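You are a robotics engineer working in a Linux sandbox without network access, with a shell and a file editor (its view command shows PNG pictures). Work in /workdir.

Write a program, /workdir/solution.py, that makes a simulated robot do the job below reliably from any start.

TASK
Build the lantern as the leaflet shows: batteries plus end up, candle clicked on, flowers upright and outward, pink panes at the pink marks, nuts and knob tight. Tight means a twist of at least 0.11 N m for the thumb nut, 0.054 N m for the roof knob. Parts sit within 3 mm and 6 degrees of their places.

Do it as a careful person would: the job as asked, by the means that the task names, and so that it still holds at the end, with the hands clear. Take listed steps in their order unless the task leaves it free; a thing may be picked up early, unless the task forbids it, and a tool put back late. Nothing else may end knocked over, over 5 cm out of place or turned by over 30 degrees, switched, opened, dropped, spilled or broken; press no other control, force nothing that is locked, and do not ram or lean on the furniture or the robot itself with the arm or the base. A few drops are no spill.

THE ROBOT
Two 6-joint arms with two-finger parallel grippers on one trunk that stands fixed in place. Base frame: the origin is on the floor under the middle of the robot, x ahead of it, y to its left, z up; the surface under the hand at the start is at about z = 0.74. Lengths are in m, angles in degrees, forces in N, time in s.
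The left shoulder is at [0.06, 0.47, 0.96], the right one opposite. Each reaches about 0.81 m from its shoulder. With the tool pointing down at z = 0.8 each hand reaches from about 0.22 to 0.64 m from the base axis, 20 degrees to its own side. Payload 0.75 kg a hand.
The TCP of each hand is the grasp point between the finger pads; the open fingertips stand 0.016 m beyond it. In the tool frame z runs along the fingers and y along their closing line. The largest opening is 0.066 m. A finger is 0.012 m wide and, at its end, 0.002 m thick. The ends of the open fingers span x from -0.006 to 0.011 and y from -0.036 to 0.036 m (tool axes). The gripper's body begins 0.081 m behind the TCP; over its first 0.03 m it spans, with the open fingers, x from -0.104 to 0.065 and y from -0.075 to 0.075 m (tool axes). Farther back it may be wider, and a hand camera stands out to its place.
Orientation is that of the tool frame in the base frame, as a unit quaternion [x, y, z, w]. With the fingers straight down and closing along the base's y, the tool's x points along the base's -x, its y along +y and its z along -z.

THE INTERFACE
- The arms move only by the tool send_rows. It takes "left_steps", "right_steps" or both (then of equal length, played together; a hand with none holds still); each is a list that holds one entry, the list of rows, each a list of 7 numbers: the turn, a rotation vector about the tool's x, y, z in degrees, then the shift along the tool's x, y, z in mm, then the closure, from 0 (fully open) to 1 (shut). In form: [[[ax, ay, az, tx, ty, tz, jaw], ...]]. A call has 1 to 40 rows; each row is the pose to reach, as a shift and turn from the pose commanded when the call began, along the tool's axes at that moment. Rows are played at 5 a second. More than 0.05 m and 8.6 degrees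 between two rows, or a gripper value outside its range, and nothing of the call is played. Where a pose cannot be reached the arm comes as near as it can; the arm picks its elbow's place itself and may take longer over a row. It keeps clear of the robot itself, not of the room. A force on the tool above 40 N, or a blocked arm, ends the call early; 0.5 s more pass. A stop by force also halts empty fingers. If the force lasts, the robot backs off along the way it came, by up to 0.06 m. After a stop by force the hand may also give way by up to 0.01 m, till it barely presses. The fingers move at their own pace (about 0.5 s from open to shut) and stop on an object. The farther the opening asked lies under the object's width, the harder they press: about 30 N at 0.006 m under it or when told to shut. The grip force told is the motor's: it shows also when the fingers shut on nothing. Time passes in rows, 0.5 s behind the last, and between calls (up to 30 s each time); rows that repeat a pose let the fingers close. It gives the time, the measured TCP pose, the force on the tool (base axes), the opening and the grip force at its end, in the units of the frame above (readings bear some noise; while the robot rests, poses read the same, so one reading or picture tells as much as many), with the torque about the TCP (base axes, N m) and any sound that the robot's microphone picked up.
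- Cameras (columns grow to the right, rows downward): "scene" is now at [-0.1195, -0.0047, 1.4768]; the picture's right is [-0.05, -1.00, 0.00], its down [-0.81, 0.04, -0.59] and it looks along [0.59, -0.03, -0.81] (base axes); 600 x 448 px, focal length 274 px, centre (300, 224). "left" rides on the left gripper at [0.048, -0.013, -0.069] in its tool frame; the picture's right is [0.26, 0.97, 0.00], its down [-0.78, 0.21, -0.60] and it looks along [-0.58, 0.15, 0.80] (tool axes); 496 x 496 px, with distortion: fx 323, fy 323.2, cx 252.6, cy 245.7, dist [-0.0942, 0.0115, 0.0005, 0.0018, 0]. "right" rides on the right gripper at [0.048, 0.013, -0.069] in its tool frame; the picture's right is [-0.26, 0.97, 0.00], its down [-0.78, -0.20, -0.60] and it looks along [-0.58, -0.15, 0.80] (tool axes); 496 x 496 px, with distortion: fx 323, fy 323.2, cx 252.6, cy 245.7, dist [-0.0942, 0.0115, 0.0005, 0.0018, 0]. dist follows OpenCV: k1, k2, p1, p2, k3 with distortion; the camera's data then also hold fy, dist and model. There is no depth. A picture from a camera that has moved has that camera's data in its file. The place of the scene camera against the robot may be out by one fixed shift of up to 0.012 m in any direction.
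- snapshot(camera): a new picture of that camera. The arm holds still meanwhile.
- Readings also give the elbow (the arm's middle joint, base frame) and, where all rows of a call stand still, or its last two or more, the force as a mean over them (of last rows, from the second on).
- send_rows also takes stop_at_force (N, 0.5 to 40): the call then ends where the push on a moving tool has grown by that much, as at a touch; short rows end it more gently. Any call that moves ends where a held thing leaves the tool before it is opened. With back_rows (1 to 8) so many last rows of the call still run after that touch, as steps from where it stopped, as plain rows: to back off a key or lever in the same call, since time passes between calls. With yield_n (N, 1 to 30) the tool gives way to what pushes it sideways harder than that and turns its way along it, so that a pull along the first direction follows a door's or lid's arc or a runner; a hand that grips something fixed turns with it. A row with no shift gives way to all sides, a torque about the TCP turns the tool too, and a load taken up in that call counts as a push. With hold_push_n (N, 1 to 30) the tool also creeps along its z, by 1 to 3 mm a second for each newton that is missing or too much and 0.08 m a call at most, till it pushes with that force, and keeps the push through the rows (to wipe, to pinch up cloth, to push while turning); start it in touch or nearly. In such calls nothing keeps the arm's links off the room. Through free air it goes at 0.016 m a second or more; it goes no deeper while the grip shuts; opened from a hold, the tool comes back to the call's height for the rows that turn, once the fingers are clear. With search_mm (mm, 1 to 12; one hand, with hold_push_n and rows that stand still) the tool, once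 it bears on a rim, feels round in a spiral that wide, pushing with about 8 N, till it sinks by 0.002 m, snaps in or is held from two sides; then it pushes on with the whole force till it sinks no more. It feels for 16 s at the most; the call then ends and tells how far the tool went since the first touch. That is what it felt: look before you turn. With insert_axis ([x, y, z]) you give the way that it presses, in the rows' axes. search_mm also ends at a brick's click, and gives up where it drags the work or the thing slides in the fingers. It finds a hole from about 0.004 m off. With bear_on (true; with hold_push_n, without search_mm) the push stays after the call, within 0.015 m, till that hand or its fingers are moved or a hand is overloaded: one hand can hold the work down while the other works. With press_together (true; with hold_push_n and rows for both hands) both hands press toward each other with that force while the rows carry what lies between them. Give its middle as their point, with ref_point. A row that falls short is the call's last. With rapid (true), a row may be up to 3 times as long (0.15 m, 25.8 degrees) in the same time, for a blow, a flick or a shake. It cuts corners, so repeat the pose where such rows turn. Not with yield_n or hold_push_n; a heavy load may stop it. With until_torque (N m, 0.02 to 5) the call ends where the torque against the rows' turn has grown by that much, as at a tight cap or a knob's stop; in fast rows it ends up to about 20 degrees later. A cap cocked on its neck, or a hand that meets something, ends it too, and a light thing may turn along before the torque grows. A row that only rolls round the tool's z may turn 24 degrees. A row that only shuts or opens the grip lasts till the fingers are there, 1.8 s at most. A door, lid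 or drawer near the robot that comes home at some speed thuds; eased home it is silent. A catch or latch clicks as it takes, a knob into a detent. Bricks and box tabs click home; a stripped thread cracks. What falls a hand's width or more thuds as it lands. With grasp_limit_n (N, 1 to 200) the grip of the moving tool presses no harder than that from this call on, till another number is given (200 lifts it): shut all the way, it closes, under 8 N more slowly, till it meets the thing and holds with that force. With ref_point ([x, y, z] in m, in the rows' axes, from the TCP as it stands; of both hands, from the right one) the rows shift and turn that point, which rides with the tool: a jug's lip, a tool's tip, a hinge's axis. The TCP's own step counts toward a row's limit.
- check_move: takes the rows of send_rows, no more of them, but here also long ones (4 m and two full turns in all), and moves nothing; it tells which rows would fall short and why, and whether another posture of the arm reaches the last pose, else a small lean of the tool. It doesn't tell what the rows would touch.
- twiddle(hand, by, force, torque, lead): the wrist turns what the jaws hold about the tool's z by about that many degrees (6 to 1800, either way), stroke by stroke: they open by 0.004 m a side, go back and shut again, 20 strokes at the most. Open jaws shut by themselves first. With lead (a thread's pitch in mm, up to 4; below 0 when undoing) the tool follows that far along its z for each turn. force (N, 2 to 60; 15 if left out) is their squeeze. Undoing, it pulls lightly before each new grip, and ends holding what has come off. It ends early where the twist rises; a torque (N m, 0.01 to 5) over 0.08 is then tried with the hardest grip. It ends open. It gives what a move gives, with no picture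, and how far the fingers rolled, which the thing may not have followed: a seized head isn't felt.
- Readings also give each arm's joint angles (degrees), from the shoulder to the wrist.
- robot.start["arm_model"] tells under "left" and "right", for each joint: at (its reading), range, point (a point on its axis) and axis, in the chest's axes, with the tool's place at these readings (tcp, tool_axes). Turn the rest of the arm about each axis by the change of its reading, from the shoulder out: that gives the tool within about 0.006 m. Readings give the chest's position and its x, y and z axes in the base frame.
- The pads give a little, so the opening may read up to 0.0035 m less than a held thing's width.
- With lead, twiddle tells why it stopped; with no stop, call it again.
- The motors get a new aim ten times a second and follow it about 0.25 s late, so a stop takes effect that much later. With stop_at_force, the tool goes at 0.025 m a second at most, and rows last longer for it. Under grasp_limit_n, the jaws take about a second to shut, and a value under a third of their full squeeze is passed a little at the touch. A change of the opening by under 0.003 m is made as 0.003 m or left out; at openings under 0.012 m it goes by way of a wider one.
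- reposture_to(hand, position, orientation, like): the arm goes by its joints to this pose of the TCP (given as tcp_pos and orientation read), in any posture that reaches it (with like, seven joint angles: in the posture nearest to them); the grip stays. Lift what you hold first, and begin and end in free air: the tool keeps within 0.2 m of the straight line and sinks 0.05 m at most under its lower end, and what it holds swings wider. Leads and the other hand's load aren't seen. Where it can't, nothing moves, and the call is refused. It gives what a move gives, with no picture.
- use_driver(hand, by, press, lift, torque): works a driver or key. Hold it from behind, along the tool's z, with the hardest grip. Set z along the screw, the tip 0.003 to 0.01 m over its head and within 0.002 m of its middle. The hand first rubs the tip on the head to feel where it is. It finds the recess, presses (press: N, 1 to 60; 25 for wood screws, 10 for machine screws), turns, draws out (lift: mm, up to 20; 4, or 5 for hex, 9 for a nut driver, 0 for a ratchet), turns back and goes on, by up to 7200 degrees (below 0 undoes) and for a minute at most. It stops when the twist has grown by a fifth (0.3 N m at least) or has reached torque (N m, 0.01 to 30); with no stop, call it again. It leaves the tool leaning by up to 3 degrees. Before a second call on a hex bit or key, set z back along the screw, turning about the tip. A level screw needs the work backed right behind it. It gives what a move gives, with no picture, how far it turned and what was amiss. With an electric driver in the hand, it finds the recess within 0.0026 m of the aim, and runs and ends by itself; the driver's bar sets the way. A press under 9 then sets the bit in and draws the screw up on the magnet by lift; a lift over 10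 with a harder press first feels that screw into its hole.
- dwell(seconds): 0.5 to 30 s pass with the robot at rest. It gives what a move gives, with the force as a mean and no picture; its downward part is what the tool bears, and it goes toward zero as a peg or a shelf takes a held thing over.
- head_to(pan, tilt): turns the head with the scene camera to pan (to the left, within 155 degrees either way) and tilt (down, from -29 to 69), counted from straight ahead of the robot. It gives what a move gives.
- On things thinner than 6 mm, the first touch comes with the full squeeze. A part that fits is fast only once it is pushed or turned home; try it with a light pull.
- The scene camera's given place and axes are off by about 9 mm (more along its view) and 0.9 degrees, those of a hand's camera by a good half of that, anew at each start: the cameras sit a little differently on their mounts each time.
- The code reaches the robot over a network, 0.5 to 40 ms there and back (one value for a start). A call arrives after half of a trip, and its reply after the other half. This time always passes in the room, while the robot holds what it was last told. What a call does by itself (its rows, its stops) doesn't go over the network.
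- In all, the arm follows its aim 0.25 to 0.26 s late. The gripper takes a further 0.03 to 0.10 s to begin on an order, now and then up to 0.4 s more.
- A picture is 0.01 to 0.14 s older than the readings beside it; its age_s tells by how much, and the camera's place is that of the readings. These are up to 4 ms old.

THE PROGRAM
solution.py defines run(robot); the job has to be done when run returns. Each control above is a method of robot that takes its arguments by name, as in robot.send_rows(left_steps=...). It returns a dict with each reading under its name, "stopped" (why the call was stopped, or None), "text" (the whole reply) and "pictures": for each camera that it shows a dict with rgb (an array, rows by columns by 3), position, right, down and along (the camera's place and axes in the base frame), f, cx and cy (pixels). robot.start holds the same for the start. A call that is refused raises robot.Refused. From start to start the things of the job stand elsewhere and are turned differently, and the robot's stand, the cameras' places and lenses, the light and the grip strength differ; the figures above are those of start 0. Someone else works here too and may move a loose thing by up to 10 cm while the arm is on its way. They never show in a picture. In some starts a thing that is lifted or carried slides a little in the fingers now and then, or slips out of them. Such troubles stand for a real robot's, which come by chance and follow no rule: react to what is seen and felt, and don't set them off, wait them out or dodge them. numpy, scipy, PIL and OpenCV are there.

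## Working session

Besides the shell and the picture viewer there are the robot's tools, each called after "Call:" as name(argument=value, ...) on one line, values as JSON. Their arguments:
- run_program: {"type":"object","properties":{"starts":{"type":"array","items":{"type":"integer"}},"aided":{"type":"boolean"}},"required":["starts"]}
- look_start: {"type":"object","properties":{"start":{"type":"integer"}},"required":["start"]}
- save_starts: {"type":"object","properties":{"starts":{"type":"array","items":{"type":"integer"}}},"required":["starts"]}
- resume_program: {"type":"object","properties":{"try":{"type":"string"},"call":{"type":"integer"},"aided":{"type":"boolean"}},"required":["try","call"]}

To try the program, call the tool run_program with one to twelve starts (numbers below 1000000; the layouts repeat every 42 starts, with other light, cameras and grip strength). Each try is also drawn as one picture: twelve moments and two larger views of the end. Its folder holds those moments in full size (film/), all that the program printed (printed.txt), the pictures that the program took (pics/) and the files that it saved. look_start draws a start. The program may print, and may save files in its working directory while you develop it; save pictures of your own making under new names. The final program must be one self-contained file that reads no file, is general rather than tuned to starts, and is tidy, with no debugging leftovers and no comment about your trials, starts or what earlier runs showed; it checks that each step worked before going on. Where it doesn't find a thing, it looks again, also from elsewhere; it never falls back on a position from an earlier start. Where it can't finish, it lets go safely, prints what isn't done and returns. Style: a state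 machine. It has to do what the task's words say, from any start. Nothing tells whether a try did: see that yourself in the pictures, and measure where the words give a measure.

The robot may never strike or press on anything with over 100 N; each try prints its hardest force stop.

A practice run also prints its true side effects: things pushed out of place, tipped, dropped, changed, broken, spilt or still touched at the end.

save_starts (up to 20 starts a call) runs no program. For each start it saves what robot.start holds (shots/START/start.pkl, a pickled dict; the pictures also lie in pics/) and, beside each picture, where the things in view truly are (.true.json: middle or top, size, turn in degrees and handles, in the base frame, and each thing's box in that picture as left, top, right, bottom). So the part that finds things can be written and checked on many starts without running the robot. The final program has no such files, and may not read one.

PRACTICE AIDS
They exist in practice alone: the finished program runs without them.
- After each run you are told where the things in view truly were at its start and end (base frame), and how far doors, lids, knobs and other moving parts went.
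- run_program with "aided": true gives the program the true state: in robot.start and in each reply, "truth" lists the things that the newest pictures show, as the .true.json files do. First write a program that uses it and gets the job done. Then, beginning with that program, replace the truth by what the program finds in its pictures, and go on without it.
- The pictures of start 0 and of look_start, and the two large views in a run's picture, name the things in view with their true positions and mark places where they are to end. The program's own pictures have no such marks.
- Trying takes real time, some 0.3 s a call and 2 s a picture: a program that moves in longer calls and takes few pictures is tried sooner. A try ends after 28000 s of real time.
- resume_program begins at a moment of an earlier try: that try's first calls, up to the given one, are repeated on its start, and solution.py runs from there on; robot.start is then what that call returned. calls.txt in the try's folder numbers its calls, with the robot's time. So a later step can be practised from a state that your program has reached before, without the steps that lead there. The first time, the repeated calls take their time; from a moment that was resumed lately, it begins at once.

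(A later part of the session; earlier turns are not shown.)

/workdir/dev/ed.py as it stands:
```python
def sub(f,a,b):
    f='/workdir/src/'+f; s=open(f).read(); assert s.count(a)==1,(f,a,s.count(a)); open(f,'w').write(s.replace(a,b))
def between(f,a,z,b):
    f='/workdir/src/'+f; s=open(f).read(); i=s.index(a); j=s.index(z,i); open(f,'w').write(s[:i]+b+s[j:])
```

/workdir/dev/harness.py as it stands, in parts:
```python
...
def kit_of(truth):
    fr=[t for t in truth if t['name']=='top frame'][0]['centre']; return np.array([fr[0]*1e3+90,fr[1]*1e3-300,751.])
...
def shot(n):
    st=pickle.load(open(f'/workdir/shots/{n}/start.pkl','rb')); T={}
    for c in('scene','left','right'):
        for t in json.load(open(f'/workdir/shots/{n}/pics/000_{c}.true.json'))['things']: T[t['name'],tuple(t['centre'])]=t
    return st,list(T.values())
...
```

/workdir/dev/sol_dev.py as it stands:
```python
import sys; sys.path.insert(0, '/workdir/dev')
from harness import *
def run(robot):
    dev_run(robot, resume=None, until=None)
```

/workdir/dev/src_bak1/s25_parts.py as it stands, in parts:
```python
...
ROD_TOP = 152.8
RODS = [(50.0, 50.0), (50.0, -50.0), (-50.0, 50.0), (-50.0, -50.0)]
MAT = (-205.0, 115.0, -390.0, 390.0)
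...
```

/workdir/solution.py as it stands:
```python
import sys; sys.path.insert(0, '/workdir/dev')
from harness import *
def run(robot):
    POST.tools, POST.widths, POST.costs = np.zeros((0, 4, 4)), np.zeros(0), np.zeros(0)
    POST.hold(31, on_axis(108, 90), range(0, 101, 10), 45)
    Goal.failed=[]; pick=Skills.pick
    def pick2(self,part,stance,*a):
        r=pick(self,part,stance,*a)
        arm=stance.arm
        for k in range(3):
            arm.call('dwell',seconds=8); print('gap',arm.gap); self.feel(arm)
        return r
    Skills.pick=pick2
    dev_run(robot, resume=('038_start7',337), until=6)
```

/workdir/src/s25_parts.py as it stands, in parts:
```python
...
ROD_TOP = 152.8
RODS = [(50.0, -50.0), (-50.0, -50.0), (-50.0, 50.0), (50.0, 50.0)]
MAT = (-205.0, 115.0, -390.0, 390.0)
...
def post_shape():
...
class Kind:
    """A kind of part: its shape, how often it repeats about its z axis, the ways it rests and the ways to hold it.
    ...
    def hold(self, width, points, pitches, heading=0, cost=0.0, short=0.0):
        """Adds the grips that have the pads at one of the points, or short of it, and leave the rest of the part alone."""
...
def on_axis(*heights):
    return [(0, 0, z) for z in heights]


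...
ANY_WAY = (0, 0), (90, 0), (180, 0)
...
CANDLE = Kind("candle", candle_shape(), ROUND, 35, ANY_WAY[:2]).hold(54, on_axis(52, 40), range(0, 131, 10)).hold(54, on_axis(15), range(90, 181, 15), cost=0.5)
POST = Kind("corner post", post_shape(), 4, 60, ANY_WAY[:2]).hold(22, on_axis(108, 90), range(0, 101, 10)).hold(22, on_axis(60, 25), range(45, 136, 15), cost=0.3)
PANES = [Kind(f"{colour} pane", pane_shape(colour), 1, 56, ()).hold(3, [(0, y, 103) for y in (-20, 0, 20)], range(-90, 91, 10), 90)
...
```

Call:
resume_program(try="038_start7", call=337)

```text
start 7: the program ran to its end; ended at 685 s after 106 calls; force stops 0; side effects: none; picture: runs/041_start7/film.png
truly, at the start (base frame, m): battery holder middle [0.422, -0.167, 0.774], turned 137.0 degrees; battery middle [0.498, 0.195, 0.776], turned 55.0 degrees; battery middle [0.263, -0.291, 0.765], turned -14.0 degrees; corner post middle [0.545, 0.15, 0.811], turned -90.0 degrees; corner post middle [0.545, 0.21, 0.811], turned -90.0 degrees; corner post middle [0.545, 0.27, 0.811], turned -90.0 degrees; corner post middle [0.545, 0.33, 0.811], turned -90.0 degrees; pink flower pane middle [0.553, -0.18, 0.807], turned -90.0 degrees; blue flower pane middle [0.553, -0.31, 0.807], turned -90.0 degrees; pink flower pane middle [0.483, -0.18, 0.807], turned -90.0 degrees; blue flower pane middle [0.483, -0.31, 0.807], turned -90.0 degrees; top frame middle [0.39, 0.3, 0.768], turned -90.0 degrees; lantern roof middle [0.385, 0.155, 0.778], turned -90.0 degrees; candle middle [0.405, -0.245, 0.793], turned 90.0 degrees; thumb nut middle [0.251, -0.113, 0.746], turned 43.0 degrees; thumb nut middle [0.28, -0.204, 0.757], turned 27.0 degrees
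truly, at the end (base frame, m): corner post middle [0.545, 0.151, 0.811], turned -90.0 degrees; corner post middle [0.545, 0.211, 0.811], turned -90.0 degrees; corner post middle [0.542, -0.025, 0.827], turned -90.0 degrees; corner post middle [0.542, 0.075, 0.827], turned -89.0 degrees; pink flower pane middle [0.553, -0.179, 0.807], turned -90.0 degrees; blue flower pane middle [0.553, -0.309, 0.807], turned -90.0 degrees; pink flower pane middle [0.483, -0.179, 0.807], turned -90.0 degrees; blue flower pane middle [0.483, -0.309, 0.807], turned -90.0 degrees; top frame middle [0.39, 0.301, 0.768], turned -90.0 degrees; lantern roof middle [0.385, 0.156, 0.778], turned -90.0 degrees; candle middle [0.492, 0.025, 0.819], turned 165.0 degrees; thumb nut middle [0.251, -0.113, 0.746], turned 43.0 degrees; thumb nut middle [0.28, -0.203, 0.757], turned 27.0 degrees; thumb nut middle [0.325, -0.249, 0.757], turned 90.0 degrees; thumb nut middle [0.331, -0.296, 0.757], turned 157.0 degrees; roof knob middle [0.439, -0.334, 0.76], turned -142.0 degrees
5  25.22 -0.17]
  hover miss [ 0.62 -0.11 -0.6 ] [ 0.48 -1.55  0.  ]
  entered [ 0.48 -0.36 -5.44]
  down 114.3 [-0.02 -0.94  1.18]
  down 97.4 [-0.19 -0.22  0.26]
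  down 80.5 [0.04 0.3  1.27]
  down 63.6 [0.41 0.29 1.67]
  down 46.7 [-0.07  0.27 -0.06]
  down 29.8 [ 0.28 -0.01 -0.49]
  down 12.9 [ 0.26 -0.34 -0.2 ]
  down -4.0 [ 1.97 -1.35  1.01]
[378] verify corner post
  seat (array([0.55, 0.73]), array([ 0.88, -0.67,  2.5 ,  0.  ,  0.  ,  0.39]))
  seat (array([0.7 , 0.79]), array([ 0.87, -0.43,  1.29, -0.01,  0.03,  1.12]))
  seated [ 0.46 -0.23  1.29 -0.01  0.03  1.32] base [11.74 25.19 -0.37]
[389] advance corner post
[389] choose 
  time 115 cpu 4
[389] inspect corner post
  seen [ 65. 270.  60.] [('post', 82, 86, 2, 0), ('post', 82, 86, 2, 0), ('post', 82, 90, 2, 0), ('post', 82, 86, 2, 0)]
[395] plan corner post
  chain 5.21 place left
[395] pick corner post
  before grasp 0.57 138 [ 1.15 -1.4   0.16  0.39  0.45 -1.29]
  approach miss [ 0.79  0.12 -0.32]
  gap 29.8 of 31.0
  in hand [0.69] [ 0.96  0.21 -0.44  0.69 -0.79 -0.5 ] wide [{'r': None, 'b': 67}] [11.72 25.16 -0.41]
gap 29.8
  in hand [0.61] [-3.24  0.28 -0.76  0.49  2.28 -0.2 ] wide [{'r': None, 'b': 73}] [11.72 25.17 -0.41]
gap 29.8
  in hand [0.73] [-0.65 -0.19  0.   -0.19  0.26  0.27] wide [{'r': None, 'b': 71}] [11.75 25.17 -0.4 ]
gap 29.8
  in hand [0.71] [ 0.33  0.01  0.32 -0.01  0.47 -0.03] wide [{'r': None, 'b': 71}] [11.75 25.18 -0.4 ]
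[411] plan corner post
  chain 7.63 place left
[411] place corner post
  in hand [0.55 0.67] [ 3.02 -0.04 -0.88 -0.38 -2.9  -0.06] wide [{'r': None, 'b': None}, {'r': None, 'b': 73}] [11.8  25.23 -0.39]
  hover miss [-0.32 -0.5  -1.16] [0. 0. 0.]
  entered [ -0.26   0.73 -10.06]
  down 114.3 [-1.44  1.71 -5.34]
  down 97.4 [-1.3   1.71 -0.95]
  down 80.5 [-0.88  1.22 -0.66]
  down 63.6 [-0.9   1.12 -1.47]
  down 46.7 [-0.58  0.66 -1.07]
  down 29.8 [-0.08  0.57 -1.1 ]
  down 12.9 [ 0.25  0.32 -0.3 ]
  down -4.0 [ 1.44 -1.27  0.9 ]
[431] verify corner post
  seat (array([0.43, 0.76]), array([ 0.66, -0.25,  2.37,  0.05,  0.09,  0.14]))
  seat (array([0.68, 0.69]), array([ 0.47, -0.02,  1.38, -0.11, -0.01,  1.  ]))
  seated [ 0.3  -0.12  1.38 -0.11 -0.01  0.96] base [11.93 25.29 -0.35]
[441] advance corner post
[441] choose 
  time 238 cpu 9
[441] finish 
Not done: corner post, corner post, pink pane, blue pane, blue pane, pink pane, top frame, thumb nut, thumb nut, thumb nut, thumb nut, roof, roof knob
calls 443 time 243 cpu 10 MB 173 goals left 13
```

```bash
cd /workdir/dev; cp sol_dev.py ../solution.py; cat > /tmp/e.py <<'E'
import sys; sys.path.insert(0,'/workdir/dev')
from ed import *
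sub('s25_parts.py','RODS = [(50.0, -50.0), (-50.0, -50.0), (-50.0, 50.0), (50.0, 50.0)]','RODS = [(50.0, 50.0), (50.0, -50.0), (-50.0, 50.0), (-50.0, -50.0)]')
sub('s25_parts.py','''POST = Kind("corner post", post_shape(), 4, 60, ANY_WAY[:2]).hold(22, on_axis(108, 90), range(0, 101, 10)).hold(22, on_axis(60, 25), range(45, 136, 15), cost=0.3)''',
'''POST = (Kind("corner post", post_shape(), 4, 60, ANY_WAY[:2]).hold(22, on_axis(108, 90), range(0, 101, 10))
        .hold(31, on_axis(108, 90), range(20, 101, 10), 45, 1.0).hold(22, on_axis(60, 25), range(45, 136, 15), cost=0.3))''')
E
python /tmp/e.py; python - <<'E'
from harness import *
from collections import defaultdict
d=defaultdict(list)
for n in range(42):
    st,T=shot(n); d[tuple((kit_of(T)[:2]/10).round()*10)].append(n)
for k in sorted(d): print(k,d[k])
E
(python plantest.py 0 3 9 23 | grep -v leaflet > /tmp/p0.txt &) ; python plantest.py 24 27 31 37| grep -v leaflet > /tmp/p1.txt; sleep 8; sort -n /tmp/p0.txt /tmp/p1.txt | sed 's/lder://;s/tery://g;s/ndle:/c/;s/post:/p/g;s/pane:/P/g;s/rame:/F/;s/ nut:/n/g;s/roof:/r/;s/knob:/k/'
```

```text
(np.float64(430.0), np.float64(-50.0)) [31, 37]
(np.float64(430.0), np.float64(0.0)) [23]
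(np.float64(480.0), np.float64(-100.0)) [24, 26]
(np.float64(480.0), np.float64(-50.0)) [27, 33]
(np.float64(480.0), np.float64(0.0)) [0, 1, 2, 4, 5, 6, 7, 10, 11, 12, 13, 15, 16, 20, 21, 22, 25, 28, 29, 30, 39]
(np.float64(530.0), np.float64(-50.0)) [3, 8, 14, 17, 18, 19, 32, 34, 36, 41]
(np.float64(530.0), np.float64(0.0)) [9, 35, 38, 40]
0 9.7sR c1.9pR p1.4pL p2.8pL p0.6pL p1.2pL P7.3hR P0.8pR P4.2pR P0.7pR F1.0pL n2.3pR n1.9pR n1.9pR n1.7pR r0.4pL 7s
3 5.8pR 1.0pR 1.0pR c1.5pR p8.5hL p6.3hL p0.8pL p5.5hL P14.2hR P0.8pR P2.1pR P1.0pR F2.3pL n2.9pR n1.5pR r0.6pR 5s
9 8.1hR 1.4pR FAIL[ 143. -133.   -4.] c1.3pR p2.4pL p6.8hL p0.7pL p1.8pL P14.7hR P1.5pR P9.1pR P1.4pR F1.3pL n2.6pL n3.3pR r0.5pL 8s
23 1.6pR 3.4pL c3.1pR p0.7pL p2.5pL p0.6pL p0.9pL P2.2pR P0.6pR P1.9pR P0.5pR F1.0pL n1.9pR n1.8pR n1.9pR r0.4pL 5s
24 5.7pL 1.8pR c1.9pR p3.2pL p5.8hL p0.7pL p3.3pR P1.3pR P0.4pR P0.8pR P0.4pR F2.5pL n1.9pR n1.7pR n1.7pR r0.4pR 7s
27 1.3pR 2.1pL 0.7pR c2.1pR p2.1pL p5.7hL p0.7pL p2.8pL P2.5pR P0.5pR P1.3pR P0.6pR F1.3pL n1.9pR n1.8pR r0.5pL 5s
31 0.8pR 0.4pR 1.1pL c2.1pR p1.0pL p3.7pL p0.6pL p1.7pL P1.0pR P0.4pR P0.9pR P0.4pR F1.1pL n1.8pR n1.7pR r0.4pL 5s
37 1.4pR 0.5pR 0.6pR c0.7pR p1.0pL p3.7pL p0.6pL p1.7pL P1.0pR P0.4pR P0.9pR P0.4pR F1.1pL n1.8pR n1.7pR r0.4pL 6s
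```

Call:
run_program(starts=[5,3,31,24])

```text
start 5: the program ran to its end; ended at 3895 s after 2223 calls; force stops 0; side effects: none; picture: runs/042_start5/film.png
truly, at the start (base frame, m): battery holder middle [0.398, -0.41, 0.769], turned 126.0 degrees; battery middle [0.425, 0.183, 0.776], turned 151.0 degrees; battery middle [0.287, -0.031, 0.776], turned 122.0 degrees; corner post middle [0.545, 0.15, 0.811], turned -90.0 degrees; corner post middle [0.545, 0.21, 0.811], turned -90.0 degrees; corner post middle [0.545, 0.27, 0.811], turned -90.0 degrees; corner post middle [0.545, 0.33, 0.811], turned -90.0 degrees; pink flower pane middle [0.553, -0.18, 0.807], turned -90.0 degrees; blue flower pane middle [0.553, -0.31, 0.807], turned -90.0 degrees; pink flower pane middle [0.483, -0.18, 0.807], turned -90.0 degrees; blue flower pane middle [0.483, -0.31, 0.807], turned -90.0 degrees; top frame middle [0.39, 0.3, 0.768], turned -90.0 degrees; lantern roof middle [0.335, 0.13, 0.778], turned -5.0 degrees; candle middle [0.419, -0.24, 0.778], turned 58.0 degrees; thumb nut middle [0.36, -0.091, 0.757], turned -57.0 degrees; thumb nut middle [0.247, -0.104, 0.746], turned -89.0 degrees
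truly, at the end (base frame, m): corner post middle [0.414, -0.03, 0.827], turned -110.0 degrees; corner post middle [0.508, -0.064, 0.827], turned 160.0 degrees; corner post middle [0.449, 0.065, 0.827], turned -110.0 degrees; corner post middle [0.543, 0.03, 0.827], turned -109.0 degrees; pink flower pane middle [0.431, 0.018, 0.829], turned -110.0 degrees; blue flower pane middle [0.495, 0.047, 0.829], turned 159.0 degrees; pink flower pane middle [0.525, -0.018, 0.829], turned 69.0 degrees; blue flower pane middle [0.46, -0.048, 0.829], turned -20.0 degrees; top frame middle [0.479, -0.001, 0.89], turned -20.0 degrees; lantern roof middle [0.335, 0.13, 0.778], turned -5.0 degrees; thumb nut middle [0.449, 0.064, 0.899], turned -7.0 degrees; thumb nut middle [0.508, -0.064, 0.899], turned 94.0 degrees; thumb nut middle [0.414, -0.029, 0.899], turned -76.0 degrees; thumb nut middle [0.543, 0.03, 0.899], turned -162.0 degrees; roof knob middle [0.4, -0.335, 0.76], turned 90.0 degrees
, 0, 90)]
  seen [   8. -168.   23.] [(' nut', 34, 1, 1, 89), (' nut', 27, 0, 1, 89), (' nut', 26, 4, 1, 89), ('knob', 25, 1, 1, 89)]
  seen [  72. -292.   23.] [(' nut', 28, 3, 0, 90), (' nut', 27, 3, 0, 89), (' nut', 28, 1, 0, 89), (' nut', 28, 0, 0, 89)]
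  seen [ -80. -320.    6.] [(' nut', 35, 87, 1, 89), (' nut', 32, 88, 0, 89), ('knob', 37, 73, 1, 89), (' nut', 36, 70, 1, 89)]
  seen [-152.   20.   20.] [('knob', 24, 13, 0, 89), ('knob', 24, 7, 0, 89), (' nut', 20, 13, 0, 90), ('knob', 20, 9, 0, 90)]
  seen [-108. -252.    6.] [('knob', 12, 13, 1, 0), (' nut', 10, 21, 0, 89), (' nut', 8, 18, 0, 0), ('knob', 8, 15, 0, 90)]
  seen [-236.  180.   -5.] [('knob', 13, 26, 0, 90), ('knob', 14, 15, 0, 0), ('knob', 12, 25, 0, 90), (' nut', 11, 20, 0, 0)]
  seen [-152.   20.   20.] [(' nut', 21, 5, 0, 0), ('knob', 20, 7, 0, 0), (' nut', 21, 8, 0, 89), (' nut', 22, 1, 0, 89)]
  seen [-228.  196.   -5.] [('knob', 14, 15, 0, 0), (' nut', 11, 20, 0, 0), ('knob', 15, 16, 1, 90), ('knob', 18, 0, 1, 90)]
  seen [ -80. -320.    6.] [(' nut', 31, 87, 1, 89), ('knob', 36, 73, 1, 90), (' nut', 30, 83, 0, 90), ('knob', 60, 0, 3, 0)]
  seen [ -72. -348.    6.] [('knob', 46, 86, 2, 179), (' nut', 33, 100, 1, 90), ('knob', 34, 92, 1, 89), (' nut', 38, 82, 1, 89)]
  seen [  72. -304.   23.] [(' nut', 22, 2, 0, 89), (' nut', 22, 2, 0, 90), (' nut', 20, 3, 0, 89), (' nut', 21, 0, 0, 89)]
  seen [ -80. -320.    6.] [(' nut', 31, 96, 2, 89), (' nut', 31, 88, 1, 89), (' nut', 26, 93, 1, 90), (' nut', 28, 87, 1, 89)]
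  seen [-152.   20.   20.] [(' nut', 21, 5, 0, 0), ('knob', 20, 7, 0, 0), (' nut', 21, 8, 0, 89), (' nut', 22, 1, 0, 89)]
  seen [-236.  180.   -5.] [('knob', 13, 26, 0, 90), ('knob', 14, 15, 0, 0), ('knob', 12, 25, 0, 90), (' nut', 11, 20, 0, 0)]
  seen [ -72. -348.    6.] [('knob', 49, 100, 2, 179), (' nut', 37, 87, 2, 89), (' nut', 37, 87, 2, 89), (' nut', 32, 98, 1, 90)]
  seen [-44. -44.  28.] [('knob', 53, 0, 3, 0), ('knob', 31, 1, 1, 90), (' nut', 30, 0, 1, 0), ('knob', 28, 0, 0, 90)]
  seen [  72. -308.   23.] [(' nut', 31, 3, 1, 89), ('knob', 22, 2, 1, 89), (' nut', 19, 5, 0, 90), (' nut', 18, 4, 0, 90)]
  seen [  72. -308.   23.] [('knob', 27, 0, 0, 89), (' nut', 25, 0, 0, 90), (' nut', 24, 0, 0, 90), ('knob', 22, 0, 0, 90)]
  searched 26 26 ['thumb nut']
[2221] choose thumb nut
  time 6009 cpu 346
Trouble: found no thumb nut
[2221] give_up thumb nut
[2221] finish thumb nut
Not done: thumb nut, roof, roof knob
calls 2223 time 6013 cpu 346 MB 199 goals left 3

start 3: the program ran to its end; ended at 774 s after 509 calls; force stops 0; side effects: none; picture: runs/042_start3/film.png
truly, at the start (base frame, m): battery holder middle [0.441, -0.179, 0.774], turned 87.0 degrees; battery middle [0.409, -0.347, 0.776], turned 77.0 degrees; battery middle [0.377, -0.21, 0.776], turned 122.0 degrees; corner post middle [0.595, 0.1, 0.811], turned -90.0 degrees; corner post middle [0.595, 0.16, 0.811], turned -90.0 degrees; corner post middle [0.595, 0.22, 0.811], turned -90.0 degrees; corner post middle [0.595, 0.28, 0.811], turned -90.0 degrees; pink flower pane middle [0.603, -0.23, 0.807], turned -90.0 degrees; blue flower pane middle [0.603, -0.36, 0.807], turned -90.0 degrees; pink flower pane middle [0.533, -0.23, 0.807], turned -90.0 degrees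; blue flower pane middle [0.533, -0.36, 0.807], turned -90.0 degrees; top frame middle [0.44, 0.25, 0.768], turned -90.0 degrees; lantern roof middle [0.369, 0.05, 0.778], turned 96.0 degrees; candle middle [0.455, -0.295, 0.793], turned 90.0 degrees; thumb nut middle [0.315, -0.178, 0.752], turned 92.0 degrees; thumb nut middle [0.301, -0.272, 0.746], turned -128.0 degrees
truly, at the end (base frame, m): battery holder middle [0.534, -0.044, 0.79], turned 94.0 degrees; corner post middle [0.488, -0.098, 0.827], turned 94.0 degrees; corner post middle [0.481, 0.001, 0.827], turned -176.0 degrees; corner post middle [0.58, 0.008, 0.827], turned -176.0 degrees; corner post middle [0.586, -0.091, 0.827], turned 95.0 degrees; pink flower pane middle [0.603, -0.23, 0.807], turned -90.0 degrees; blue flower pane middle [0.603, -0.36, 0.807], turned -90.0 degrees; pink flower pane middle [0.533, -0.23, 0.807], turned -90.0 degrees; blue flower pane middle [0.533, -0.36, 0.807], turned -90.0 degrees; top frame middle [0.44, 0.25, 0.768], turned -90.0 degrees; lantern roof middle [0.369, 0.05, 0.778], turned 96.0 degrees; candle middle [0.534, -0.044, 0.819], turned -147.0 degrees; thumb nut middle [0.315, -0.178, 0.752], turned 92.0 degrees; thumb nut middle [0.301, -0.272, 0.746], turned -128.0 degrees; thumb nut middle [0.297, -0.343, 0.746], turned 104.0 degrees; thumb nut middle [0.375, -0.36, 0.757], turned 90.0 degrees
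an pink pane
Trouble: found no way to bring the pink pane to its place
[453] recover pink pane
[453] choose pink pane
  time 850 cpu 59
[453] inspect pink pane
  seen [  73. -180.   56.] [('pane', 67, 100, 2, 2), ('pane', 67, 100, 2, 2)]
[459] plan pink pane
Trouble: found no way to bring the pink pane to its place
[459] recover pink pane
[459] choose pink pane
  time 855 cpu 60
[459] inspect pink pane
  seen [   3. -180.   56.] [('pane', 75, 100, 2, 2), ('pane', 75, 100, 2, 2)]
[465] plan pink pane
Trouble: found no way to bring the pink pane to its place
[465] recover pink pane
[465] choose pink pane
  time 861 cpu 61
[465] inspect pink pane
  seen [  73. -180.   56.] [('pane', 72, 100, 2, 2), ('pane', 72, 100, 2, 2)]
[471] plan pink pane
Trouble: found no way to bring the pink pane to its place
[471] recover pink pane
[471] choose pink pane
  time 867 cpu 62
[471] inspect pink pane
  seen [   3. -180.   56.] [('pane', 77, 100, 2, 2), ('pane', 77, 100, 2, 2)]
[477] plan pink pane
Trouble: found no way to bring the pink pane to its place
[477] recover pink pane
[477] choose pink pane
  time 874 cpu 63
[477] inspect pink pane
  seen [  74. -180.   56.] [('pane', 71, 100, 2, 2), ('pane', 71, 100, 2, 2)]
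[483] plan pink pane
Trouble: found no way to bring the pink pane to its place
[483] recover pink pane
[483] choose pink pane
  time 880 cpu 64
[483] inspect pink pane
  seen [   3. -180.   56.] [('pane', 76, 100, 2, 2), ('pane', 76, 100, 2, 2)]
[489] plan pink pane
Trouble: found no way to bring the pink pane to its place
[489] recover pink pane
[489] choose pink pane
  time 887 cpu 65
[489] inspect pink pane
  seen [  73. -180.   56.] [('pane', 72, 99, 2, 2), ('pane', 72, 98, 2, 2)]
[495] plan pink pane
Trouble: found no way to bring the pink pane to its place
[495] recover pink pane
[495] choose pink pane
  time 893 cpu 66
[495] inspect pink pane
  seen [   3. -180.   56.] [('pane', 76, 100, 2, 2), ('pane', 76, 100, 2, 2)]
[501] plan pink pane
Trouble: found no way to bring the pink pane to its place
[501] recover pink pane
[501] choose pink pane
  time 899 cpu 67
[501] inspect pink pane
  seen [  73. -180.   56.] [('pane', 71, 99, 2, 2), ('pane', 71, 99, 2, 2)]
[507] plan pink pane
Trouble: found no way to bring the pink pane to its place
[507] give_up pink pane
[507] finish pink pane
Not done: pink pane, blue pane, blue pane, pink pane, top frame, thumb nut, thumb nut, thumb nut, thumb nut, roof, roof knob
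calls 509 time 906 cpu 68 MB 172 goals left 11

start 31: the program ran to its end; ended at 3804 s after 2239 calls; force stops 0; side effects: none; picture: runs/042_start31/film.png
truly, at the start (base frame, m): battery holder middle [0.355, -0.2, 0.774], turned -90.0 degrees; battery middle [0.296, -0.125, 0.776], turned 82.0 degrees; battery middle [0.447, 0.113, 0.776], turned -126.0 degrees; corner post middle [0.495, 0.1, 0.811], turned -90.0 degrees; corner post middle [0.495, 0.16, 0.811], turned -90.0 degrees; corner post middle [0.495, 0.22, 0.811], turned -90.0 degrees; corner post middle [0.495, 0.28, 0.811], turned -90.0 degrees; pink flower pane middle [0.503, -0.23, 0.807], turned -90.0 degrees; blue flower pane middle [0.503, -0.36, 0.807], turned -90.0 degrees; pink flower pane middle [0.433, -0.23, 0.807], turned -90.0 degrees; blue flower pane middle [0.433, -0.36, 0.807], turned -90.0 degrees; top frame middle [0.34, 0.25, 0.768], turned -90.0 degrees; lantern roof middle [0.288, 0.101, 0.778], turned -104.0 degrees; candle middle [0.37, -0.269, 0.778], turned 9.0 degrees; thumb nut middle [0.226, -0.129, 0.757], turned -66.0 degrees; thumb nut middle [0.275, -0.24, 0.757], turned 90.0 degrees
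truly, at the end (base frame, m): corner post middle [0.376, -0.118, 0.827], turned 170.0 degrees; corner post middle [0.394, -0.019, 0.827], turned -100.0 degrees; corner post middle [0.475, -0.136, 0.827], turned -10.0 degrees; corner post middle [0.492, -0.037, 0.827], turned -100.0 degrees; pink flower pane middle [0.384, -0.07, 0.829], turned -100.0 degrees; blue flower pane middle [0.443, -0.028, 0.829], turned 170.0 degrees; pink flower pane middle [0.483, -0.087, 0.829], turned 80.0 degrees; blue flower pane middle [0.426, -0.128, 0.829], turned -10.0 degrees; top frame middle [0.435, -0.077, 0.89], turned -10.0 degrees; lantern roof middle [0.288, 0.101, 0.778], turned -104.0 degrees; candle middle [0.434, -0.078, 0.819], turned 160.0 degrees; thumb nut middle [0.492, -0.037, 0.899], turned 163.0 degrees; thumb nut middle [0.475, -0.135, 0.899], turned -93.0 degrees; thumb nut middle [0.394, -0.02, 0.899], turned -50.0 degrees; thumb nut middle [0.377, -0.118, 0.899], turned 61.0 degrees; roof knob middle [0.368, -0.349, 0.76], turned -30.0 degrees
90), ('knob', 42, 0, 2, 89)]
  seen [64. -8. 28.] [('knob', 51, 0, 3, 90), ('knob', 50, 0, 3, 90), (' nut', 45, 0, 3, 89), (' nut', 41, 10, 2, 91)]
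  seen [-244.   36.   -5.] [(' nut', 16, 15, 0, 89), (' nut', 20, 2, 0, 0), ('knob', 19, 1, 0, 89), (' nut', 16, 9, 1, 90)]
  seen [-240.   56.   -5.] [(' nut', 16, 15, 0, 89), (' nut', 20, 1, 1, 91), (' nut', 15, 2, 1, 89), ('knob', 17, 1, 0, 89)]
  seen [-244.   36.   -5.] [(' nut', 21, 0, 0, 0), ('knob', 19, 1, 1, 0), ('knob', 18, 0, 0, 89), (' nut', 18, 0, 0, 179)]
  seen [64. -8. 28.] [('knob', 52, 2, 3, 90), (' nut', 48, 0, 3, 89), ('knob', 47, 0, 2, 90), (' nut', 45, 3, 3, 90)]
  seen [-248.   32.   -5.] [('knob', 20, 1, 1, 0), (' nut', 21, 0, 0, 0), ('knob', 20, 0, 0, 89), ('knob', 18, 0, 0, 89)]
  seen [-48.  12.  28.] [(' nut', 49, 0, 3, 89), ('knob', 49, 0, 3, 90), (' nut', 48, 0, 3, 89), ('knob', 45, 0, 3, 90)]
  searched 26 26 ['thumb nut']
[2131] choose thumb nut
  time 5551 cpu 284
Trouble: found no thumb nut
[2131] recover thumb nut
[2131] search thumb nut
  seen [-148.   36.   20.] [(' nut', 18, 9, 0, 0), ('knob', 21, 7, 1, 89), ('knob', 18, 6, 0, 0), (' nut', 23, 1, 1, 90)]
  seen [  72. -320.   23.] [(' nut', 38, 8, 1, 89), (' nut', 38, 9, 1, 89), (' nut', 40, 0, 1, 90), (' nut', 40, 0, 1, 90)]
  seen [  72. -300.   23.] [(' nut', 42, 8, 1, 89), (' nut', 41, 9, 1, 89), (' nut', 35, 0, 1, 90), (' nut', 32, 3, 1, 90)]
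  seen [  72. -196.   23.] [(' nut', 41, 0, 1, 90), (' nut', 37, 7, 1, 89), (' nut', 31, 0, 1, 90), ('knob', 28, 2, 1, 89)]
  seen [  72. -168.   23.] [(' nut', 41, 6, 1, 89), (' nut', 36, 0, 1, 90), (' nut', 27, 5, 0, 90), (' nut', 24, 4, 0, 90)]
  seen [  72. -196.   23.] [(' nut', 43, 0, 2, 90), (' nut', 37, 2, 1, 90), (' nut', 35, 2, 1, 90), ('knob', 27, 1, 1, 89)]
  seen [  72. -168.   23.] [(' nut', 38, 1, 1, 90), (' nut', 38, 1, 1, 90), (' nut', 33, 2, 1, 89), ('knob', 28, 3, 1, 90)]
  seen [-52.   0.  28.] [(' nut', 25, 3, 1, 90), ('knob', 27, 1, 0, 90), (' nut', 22, 1, 0, 89), (' nut', 22, 3, 1, 89)]
  seen [-44.  12.  28.] [('knob', 51, 0, 2, 88), (' nut', 46, 5, 2, 89), (' nut', 45, 5, 2, 89), ('knob', 44, 3, 2, 90)]
  seen [-44.  12.  28.] [('knob', 51, 0, 2, 88), (' nut', 46, 5, 2, 89), (' nut', 45, 5, 2, 89), ('knob', 44, 3, 2, 90)]
  searched 26 26 ['thumb nut']
[2237] choose thumb nut
  time 5709 cpu 308
Trouble: found no thumb nut
[2237] give_up thumb nut
[2237] finish thumb nut
Not done: thumb nut, roof, roof knob
calls 2239 time 5712 cpu 308 MB 187 goals left 3

start 24: the program ran to its end; ended at 3072 s after 1667 calls; force stops 0; side effects: none; picture: runs/042_start24/film.png
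truly, at the start (base frame, m): battery holder middle [0.454, 0.087, 0.774], turned -10.0 degrees; battery middle [0.301, 0.171, 0.776], turned -82.0 degrees; corner post middle [0.545, 0.05, 0.811], turned -90.0 degrees; corner post middle [0.545, 0.11, 0.811], turned -90.0 degrees; corner post middle [0.545, 0.17, 0.811], turned -90.0 degrees; corner post middle [0.545, 0.23, 0.811], turned -90.0 degrees; pink flower pane middle [0.553, -0.28, 0.807], turned -90.0 degrees; blue flower pane middle [0.553, -0.41, 0.807], turned -90.0 degrees; pink flower pane middle [0.483, -0.28, 0.807], turned -90.0 degrees; blue flower pane middle [0.483, -0.41, 0.807], turned -90.0 degrees; top frame middle [0.39, 0.2, 0.768], turned -90.0 degrees; lantern roof middle [0.302, -0.003, 0.778], turned -68.0 degrees; candle middle [0.36, -0.368, 0.778], turned -94.0 degrees; thumb nut middle [0.312, -0.189, 0.757], turned 121.0 degrees; thumb nut middle [0.243, -0.28, 0.746], turned 178.0 degrees; thumb nut middle [0.257, -0.36, 0.746], turned 146.0 degrees
truly, at the end (base frame, m): corner post middle [0.421, -0.147, 0.827], turned 177.0 degrees; corner post middle [0.426, -0.047, 0.827], turned 176.0 degrees; corner post middle [0.521, -0.153, 0.827], turned -93.0 degrees; corner post middle [0.527, -0.052, 0.827], turned -92.0 degrees; pink flower pane middle [0.423, -0.097, 0.829], turned -93.0 degrees; blue flower pane middle [0.476, -0.05, 0.829], turned 177.0 degrees; blue flower pane middle [0.47, -0.15, 0.829], turned -4.0 degrees; top frame middle [0.474, -0.1, 0.89], turned -94.0 degrees; lantern roof middle [0.474, -0.099, 0.914], turned 68.0 degrees; thumb nut middle [0.526, -0.053, 0.899], turned 8.0 degrees; thumb nut middle [0.52, -0.152, 0.899], turned -31.0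 degrees; thumb nut middle [0.427, -0.047, 0.899], turned -46.0 degrees; thumb nut middle [0.421, -0.146, 0.899], turned 109.0 degrees; roof knob middle [0.474, -0.099, 0.942], turned -48.0 degrees
03 -0.1 ]
[1446] verify roof
  seat (array([0.73, 0.69]), array([ 1.78,  0.27,  0.04,  0.04,  0.25, -0.  ]))
  seated [ 0.8   0.23  0.04  0.04  0.25 -0.27] base [-5.83 -0.24 -2.94]
[1448] advance roof
[1448] choose 
  time 4739 cpu 135
[1448] inspect roof knob
  seen [ -70. -425.   -3.] [('knob', 57, 90, 2, 179), ('knob', 57, 86, 2, 179), ('knob', 49, 81, 1, 0), (' nut', 26, 87, 0, 0)]
[1457] plan roof knob
  chain 7.93 hand_over right
[1457] pick roof knob
  before grasp 0.53 172 [ 0.26  0.26 -0.01  0.22  0.08 -0.  ]
  approach miss [ 1.35 -0.38  1.13]
  gap 24.6 of 25.4
  in hand [0.5] [-0.   -0.07 -0.39 -0.12  1.62 -0.  ] wide [{'r': None, 'b': None}] [-5.89 -0.14 -2.94]
[1468] plan roof knob
  chain 6.92 hand_over 
[1468] hand_over roof knob
  in hand [0.51 0.56] [-0.6   0.17  0.14 -0.1  -1.52  0.01] wide [{'r': None, 'b': None}, {'r': None, 'b': 66}] [-5.85 -0.13 -2.96]
  approach miss [ 1.21  0.63 -0.43]
  gap 24.4 of 25.4
  in hand [0.64 0.56] [ 0.89  0.04 -0.49  0.42 -1.37  0.76] wide [{'r': None, 'b': 60}, {'r': None, 'b': None}] [-5.96 -0.16 -2.98]
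[1486] plan roof knob
  chain 0.75 place left
[1486] place roof knob
  in hand [0.63 0.55] [-1.99  0.43  2.7   0.14 -0.91  0.2 ] wide [{'r': 80, 'b': 95}, {'r': 86, 'b': 54}] [-5.79 -0.12 -2.95]
  hover miss [ 0.94  0.73 -2.33] [-1.01 -0.82  0.  ]
  entered [ 0.69 -1.91  0.35]
  entered [-1.15  0.06 -0.55]
  entered [-0.96 -0.12 -0.67]
  lift test 4.19 3.61
[1517] verify roof knob
  seat (array([0.67, 0.51]), array([ 0.2 ,  0.38,  0.89, -0.15,  0.52, -0.  ]))
  seated [-0.32 -0.46  6.89 -0.15  0.52 -0.05] base [-5.21  0.8  -2.87]
[1519] screw roof knob
  stroke right 480.0 150.0 10.0
  height 4.8 [0.19 0.05] [-5.59  0.03 -2.95]
  height 4.22 [-0.21  0.25] [-5.45  0.11 -2.93]
  height 3.61 [0.07 0.39] [-5.51  0.18 -2.9 ]
  height 2.93 [0.05 0.3 ] [-5.5   0.18 -2.99]
  height 2.38 [0.27 0.  ] [-5.45  0.36 -2.99]
  height 1.42 [ 0.77 -0.38] [-5.56  0.47 -3.02]
  height 0.49 [0.08 0.21] [-5.5   0.58 -3.01]
  height -0.14 [-0.03  0.23] [-5.23  0.63 -2.99]
  height 0.15 [0.47 0.1 ] [-5.19  0.79 -3.01]
  twist [0.   0.15 0.14 0.2  0.19 0.19 0.18 0.11 0.18 0.22 0.23] idle [ 0.04 -0.01  0.04 -0.04  0.01] height 0.05 [-5.26  0.76 -3.06]
  twist [0.   0.03 0.13 0.19 0.21 0.2  0.15 0.12 0.18 0.21 0.24] idle [ 0.04 -0.01  0.04 -0.04  0.01] height 0.07 [-5.45  0.84 -3.13]
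[1663] advance roof knob
[1663] choose 
  time 5818 cpu 150
[1663] finish 
The lantern is built.
calls 1667 time 5823 cpu 150 MB 188 goals left 0
```

```bash
cd /workdir/runs; for s in 5 31 24 3; do echo == $s; grep -n "Trouble\|!!\|Traceback\|??" 042_start$s/printed.txt | cut -c1-150 | awk -F: '{k=$2$3} k!=p{print} {p=k}' | head -24; done
```

```text
== 5
128:   !! call 222 heard: snap
567:Trouble: the turning hand missed its grip
572:Trouble: the thumb nut is not in its place
602:Trouble: the thumb nut is not where it was
619:   !! call 1578 stopped: stopped in row 3 (right hand): the arm was blocked (upper arm on something outside); the commanded pose is now the measur
620:Trouble: the right arm was stopped: stopped in row 3 (right hand): the arm was blocked (upper arm on something outside); the commanded pose is now
666:Trouble: found no thumb nut
== 31
32:Trouble: missed the battery holder
38:Trouble: the battery holder is not where it was
131:   !! call 225 heard: snap
397:Trouble: the top frame is not seated
559:   !! call 1382 stopped: stopped in row 18 (right hand): the held thing left the tool; the commanded pose is now the measured one
560:Trouble: the turning hand was stopped
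565:Trouble: the thumb nut is not in its place
591:Trouble: found no thumb nut
== 24
123:   !! call 219 heard: snap
505:Trouble: the thumb nut is not where it was
556:   !! call 1407 stopped: stopped in row 7 (right hand): the held thing left the tool; the commanded pose is now the measured one
557:Trouble: the roof slipped out of the fingers
== 3
130:   !! call 220 heard: snap
151:Trouble: the left hand is held back by something
153:Trouble: the arm does not reach
280:Trouble: found no way to bring the pink pane to its place
```

View /workdir/runs/042_start24/film.png

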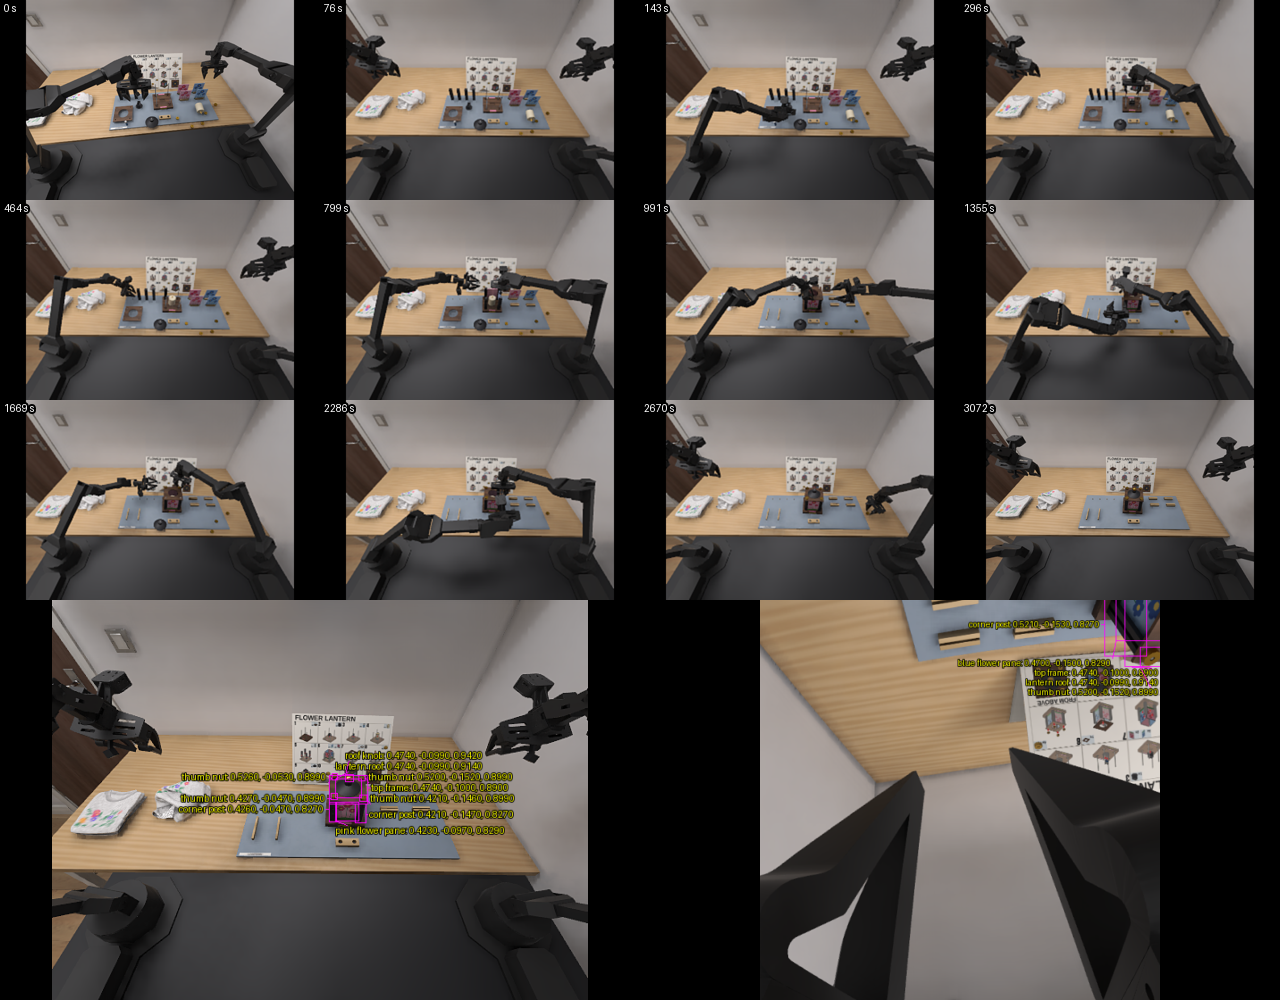

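```bash
cd /workdir/runs; sed -n 395,580p 042_start5/printed.txt | grep -v "seen \|down \|recover\|advance\|choose\|plan \|inspect\|chain\|hover miss\|approach miss\|before grasp" | cut -c1-170
```

```text
  gap 29.7 of 30.0
  in hand [0.8] [ 0.03  0.09 -0.45  0.42 -0.05 -0.31] wide [{'r': None, 'b': 73}] [ 0.69 -0.51  0.04]
[660] place top frame
  in hand [0.78 0.76] [-0.03 -0.16  0.43 -0.05  0.04  0.  ] wide [{'r': None, 'b': None}, {'r': None, 'b': 65}] [ 0.69 -0.47  0.03]
  entered [ 2.59 -1.35  0.41]
  entered [-1.27  0.56 -2.94]
  entered [-1.39  0.76 -4.62]
[680] verify top frame
  seat (array([0.73, 0.72]), array([ 0.44, -0.05,  0.48,  0.01, -0.01,  0.35]))
  seated [-0.12 -1.01  0.48  0.01 -0.01  0.31] base [1.25 0.49 0.07]
  time 1335 cpu 81
[690] pick thumb nut
  gap 21.5 of 22.6
  in hand [0.6] [-0.14 -0.04 -0.04 -0.1   1.09 -0.01] wide [{'r': None, 'b': None}] [1.07 0.43 0.08]
  in hand [0.62] [-0.1   0.03  0.13 -0.06 -0.46 -0.01] wide [{'r': None, 'b': None}] [1.07 0.43 0.08]
[720] pick thumb nut
  gap 21.8 of 22.6
  in hand [0.69] [ 0.03  0.34 -0.13 -0.1  -0.24  0.09] wide [{'r': 63, 'b': 55}] [1.09 0.12 0.07]
[731] place thumb nut
  in hand [0.64 0.74] [-0.59 -0.33  0.28  0.04  0.29 -0.03] wide [{'r': None, 'b': 73}, {'r': 84, 'b': 62}] [1.18 0.19 0.06]
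  entered [2.03 0.69 0.01]
  entered [-0.33 -0.45 -4.56]
[748] verify thumb nut
  seat (array([0.73, 0.74]), array([ 0.14, -0.44,  0.68,  0.15,  0.11,  0.  ]))
  seated [-0.07 -0.26  6.68  0.15  0.11  0.06] base [ 1.34  0.06 -0.01]
[750] screw thumb nut
  stroke left 375.0 120.0 40.0
  height 5.8 [-0.54 -0.13] [2.41 1.58 0.43]
  height 4.61 [-0.46 -0.4 ] [ 3.48  2.34 -0.06]
  height 3.65 [-0.47 -0.2 ] [ 4.76  3.38 -0.63]
  height 2.66 [-0.34 -0.03] [ 7.45  6.01 -1.99]
  height 1.57 [-0.37 -0.06] [ 9.1   7.65 -2.45]
  height 0.62 [-0.45 -0.02] [ 9.33  8.3  -2.25]
  height 0.65 [-0.61  0.  ] [ 9.48  8.48 -2.21]
  height 0.61 [-0.59  0.09] [ 9.69  8.81 -2.16]
  twist [0.   0.17 0.1  0.21 0.18 0.22 0.11 0.17 0.09 0.03 0.13] idle [-0.02 -0.07 -0.05  0.01  0.04] height 0.7 [10.14  8.87 -2.57]
  twist [0.   0.1  0.08 0.04 0.12 0.22 0.23 0.2  0.13 0.06 0.04] idle [-0.02 -0.07 -0.05  0.01  0.04] height 0.7 [11.08  8.85 -3.42]
  time 2534 cpu 97
[922] pick thumb nut
  gap 21.8 of 22.6
  in hand [0.66] [ 0.45  0.14 -0.21  0.18 -0.03 -0.15] wide [{'r': None, 'b': None}] [11.05  8.9  -3.42]
[932] place thumb nut
  in hand [0.7  0.68] [ 0.17  0.27 -0.14  0.08 -0.01 -0.05] wide [{'r': None, 'b': 63}, {'r': None, 'b': 58}] [11.02  8.78 -3.51]
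  entered [ 1.03  0.37 -0.67]
  entered [ 0.64  0.2  -0.74]
  entered [-0.49 -0.47 -3.55]
[950] verify thumb nut
  seat (array([0.7 , 0.77]), array([-0.97, -1.45,  0.85, -0.19,  0.27, -0.  ]))
  seat (array([0.83, 0.67]), array([-0.68, -1.34,  0.68,  0.5 ,  0.  , -0.  ]))
  seated [-0.33 -0.42  6.68  0.5  -0.    0.39] base [11.03  8.18 -3.9 ]
[962] screw thumb nut
  stroke right 457.5 112.5 40.0
  height 5.87 [-0.62 -0.54] [11.13  7.5  -4.07]
  height 4.85 [-0.53 -0.62] [11.8   5.04 -5.03]
  height 3.89 [-0.85 -0.51] [12.9   3.07 -5.24]
  height 2.99 [-0.56 -0.59] [13.35  1.61 -5.14]
  height 2.04 [-0.55 -0.24] [13.95  0.51 -4.7 ]
  height 1.09 [-0.75 -0.26] [14.38 -0.15 -4.29]
  height 0.72 [-0.7  -0.36] [14.9  -1.18 -3.8 ]
  height 0.62 [-0.66 -0.45] [15.44 -2.19 -3.59]
  height 0.72 [-0.85 -0.38] [16.18 -2.84 -3.14]
  twist [0.   0.19 0.13 0.   0.14 0.18 0.15 0.26 0.17 0.17 0.11] idle [-0.01  0.01 -0.05 -0.05  0.  ] height 0.69 [16.28 -3.39 -3.18]
  twist [0.   0.21 0.13 0.16 0.05 0.01 0.11 0.2  0.22 0.21 0.16] idle [-0.01  0.01 -0.05 -0.05  0.  ] height 0.69 [16.27 -3.65 -3.11]
  time 3532 cpu 110
[1146] pick thumb nut
  gap 21.8 of 22.6
  in hand [0.64] [ 0.12  0.08 -0.25 -0.12 -0.46  0.16] wide [{'r': None, 'b': 52}] [16.23 -3.56 -3.14]
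[1156] place thumb nut
  in hand [0.61 0.69] [-0.52  0.04  0.26 -0.02  0.06  0.04] wide [{'r': None, 'b': 65}, {'r': 85, 'b': 59}] [16.22 -3.56 -3.13]
  entered [-0.19  1.34 -0.61]
  entered [-0.76 -0.79 -3.14]
[1170] verify thumb nut
  seat (array([0.75, 0.75]), array([-0.59,  0.03,  0.7 ,  0.24,  0.25,  0.  ]))
  seated [-0.71 -0.3   6.7   0.24  0.25  0.17] base [16.18 -3.37 -3.3 ]
[1172] screw thumb nut
  stroke left 390.0 150.0 10.0
  height 5.97 [-0.52 -0.3 ] [16.32 -4.02 -3.17]
  height 5.17 [-0.56 -0.3 ] [16.36 -4.07 -2.96]
  height 4.43 [-0.4  -0.24] [16.11 -4.4  -2.97]
  height 3.52 [-0.47 -0.27] [16.31 -4.89 -2.89]
  height 2.6 [-0.54 -0.29] [16.61 -4.98 -2.84]
  height 1.76 [-0.51 -0.32] [16.55 -5.13 -2.8 ]
  height 0.97 [-0.55 -0.27] [16.64 -5.62 -2.64]
  height 0.73 [-0.71 -0.27] [17.15 -6.23 -2.5 ]
  height 0.68 [-0.71 -0.24] [17.19 -6.17 -2.5 ]
  twist [0.   0.18 0.23 0.27 0.25 0.19 0.09 0.02 0.1  0.24 0.31] idle [-0.01 -0.    0.02 -0.03  0.01] height 0.57 [16.51 -6.72 -2.15]
  twist [0.   0.05 0.22 0.27 0.33 0.28 0.18 0.07 0.03 0.13 0.25] idle [-0.01 -0.    0.02 -0.03  0.01] height 0.63 [15.92 -7.26 -1.7 ]
  time 4214 cpu 122
[1322] pick thumb nut
  gap 21.8 of 22.6
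  in hand [0.66] [0.11 0.1  0.19 0.28 3.   0.16] wide [{'r': None, 'b': None}] [15.92 -7.27 -1.7 ]
[1332] place thumb nut
  in hand [0.79 0.55] [ 0.16 -0.   -0.25 -0.66 -2.1  -0.36] wide [{'r': 76, 'b': 62}, {'r': 82, 'b': 63}] [15.97 -7.3  -1.71]
  entered [ 2.32 -0.2  -0.73]
  entered [ 0.36 -0.57 -4.1 ]
[1349] verify thumb nut
  seat (array([0.71, 0.83]), array([-0.43, -0.5 ,  0.91, -0.04,  0.27,  0.  ]))
  seated [-0.51 -0.52  6.91 -0.04  0.27  0.1 ] base [16.14 -7.37 -1.81]
[1351] screw thumb nut
  stroke right 210.0 150.0 0.0
  height 5.88 [-0.33 -0.42] [15.57 -7.45 -2.06]
  height 5.05 [-0.31 -0.42] [15.03 -7.86 -2.22]
  height 4.25 [-0.46 -0.46] [13.58 -8.57 -2.4 ]
  height 3.44 [-0.26 -0.33] [13.12 -8.94 -2.6 ]
  height 2.67 [-0.39 -0.27] [12.43 -9.27 -2.77]
  height 1.93 [-0.34 -0.44] [11.91 -9.35 -2.91]
  height 1.03 [-0.42 -0.49] [11.42 -9.56 -3.06]
  height 0.73 [-0.25 -0.85] [13.29  4.61 -9.82]
Trouble: the turning hand missed its grip
[1447] verify thumb nut
  seat (array([0.19, 0.02]), array([ 0.94, -0.35,  1.92,  1.55, -0.3 , -0.  ]))
  seat (array([0.02, 0.22]), array([ 0.52, -0.42, 17.18,  0.98, -0.06, -0.  ]))
Trouble: the thumb nut is not in its place
[1458] search thumb nut
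```

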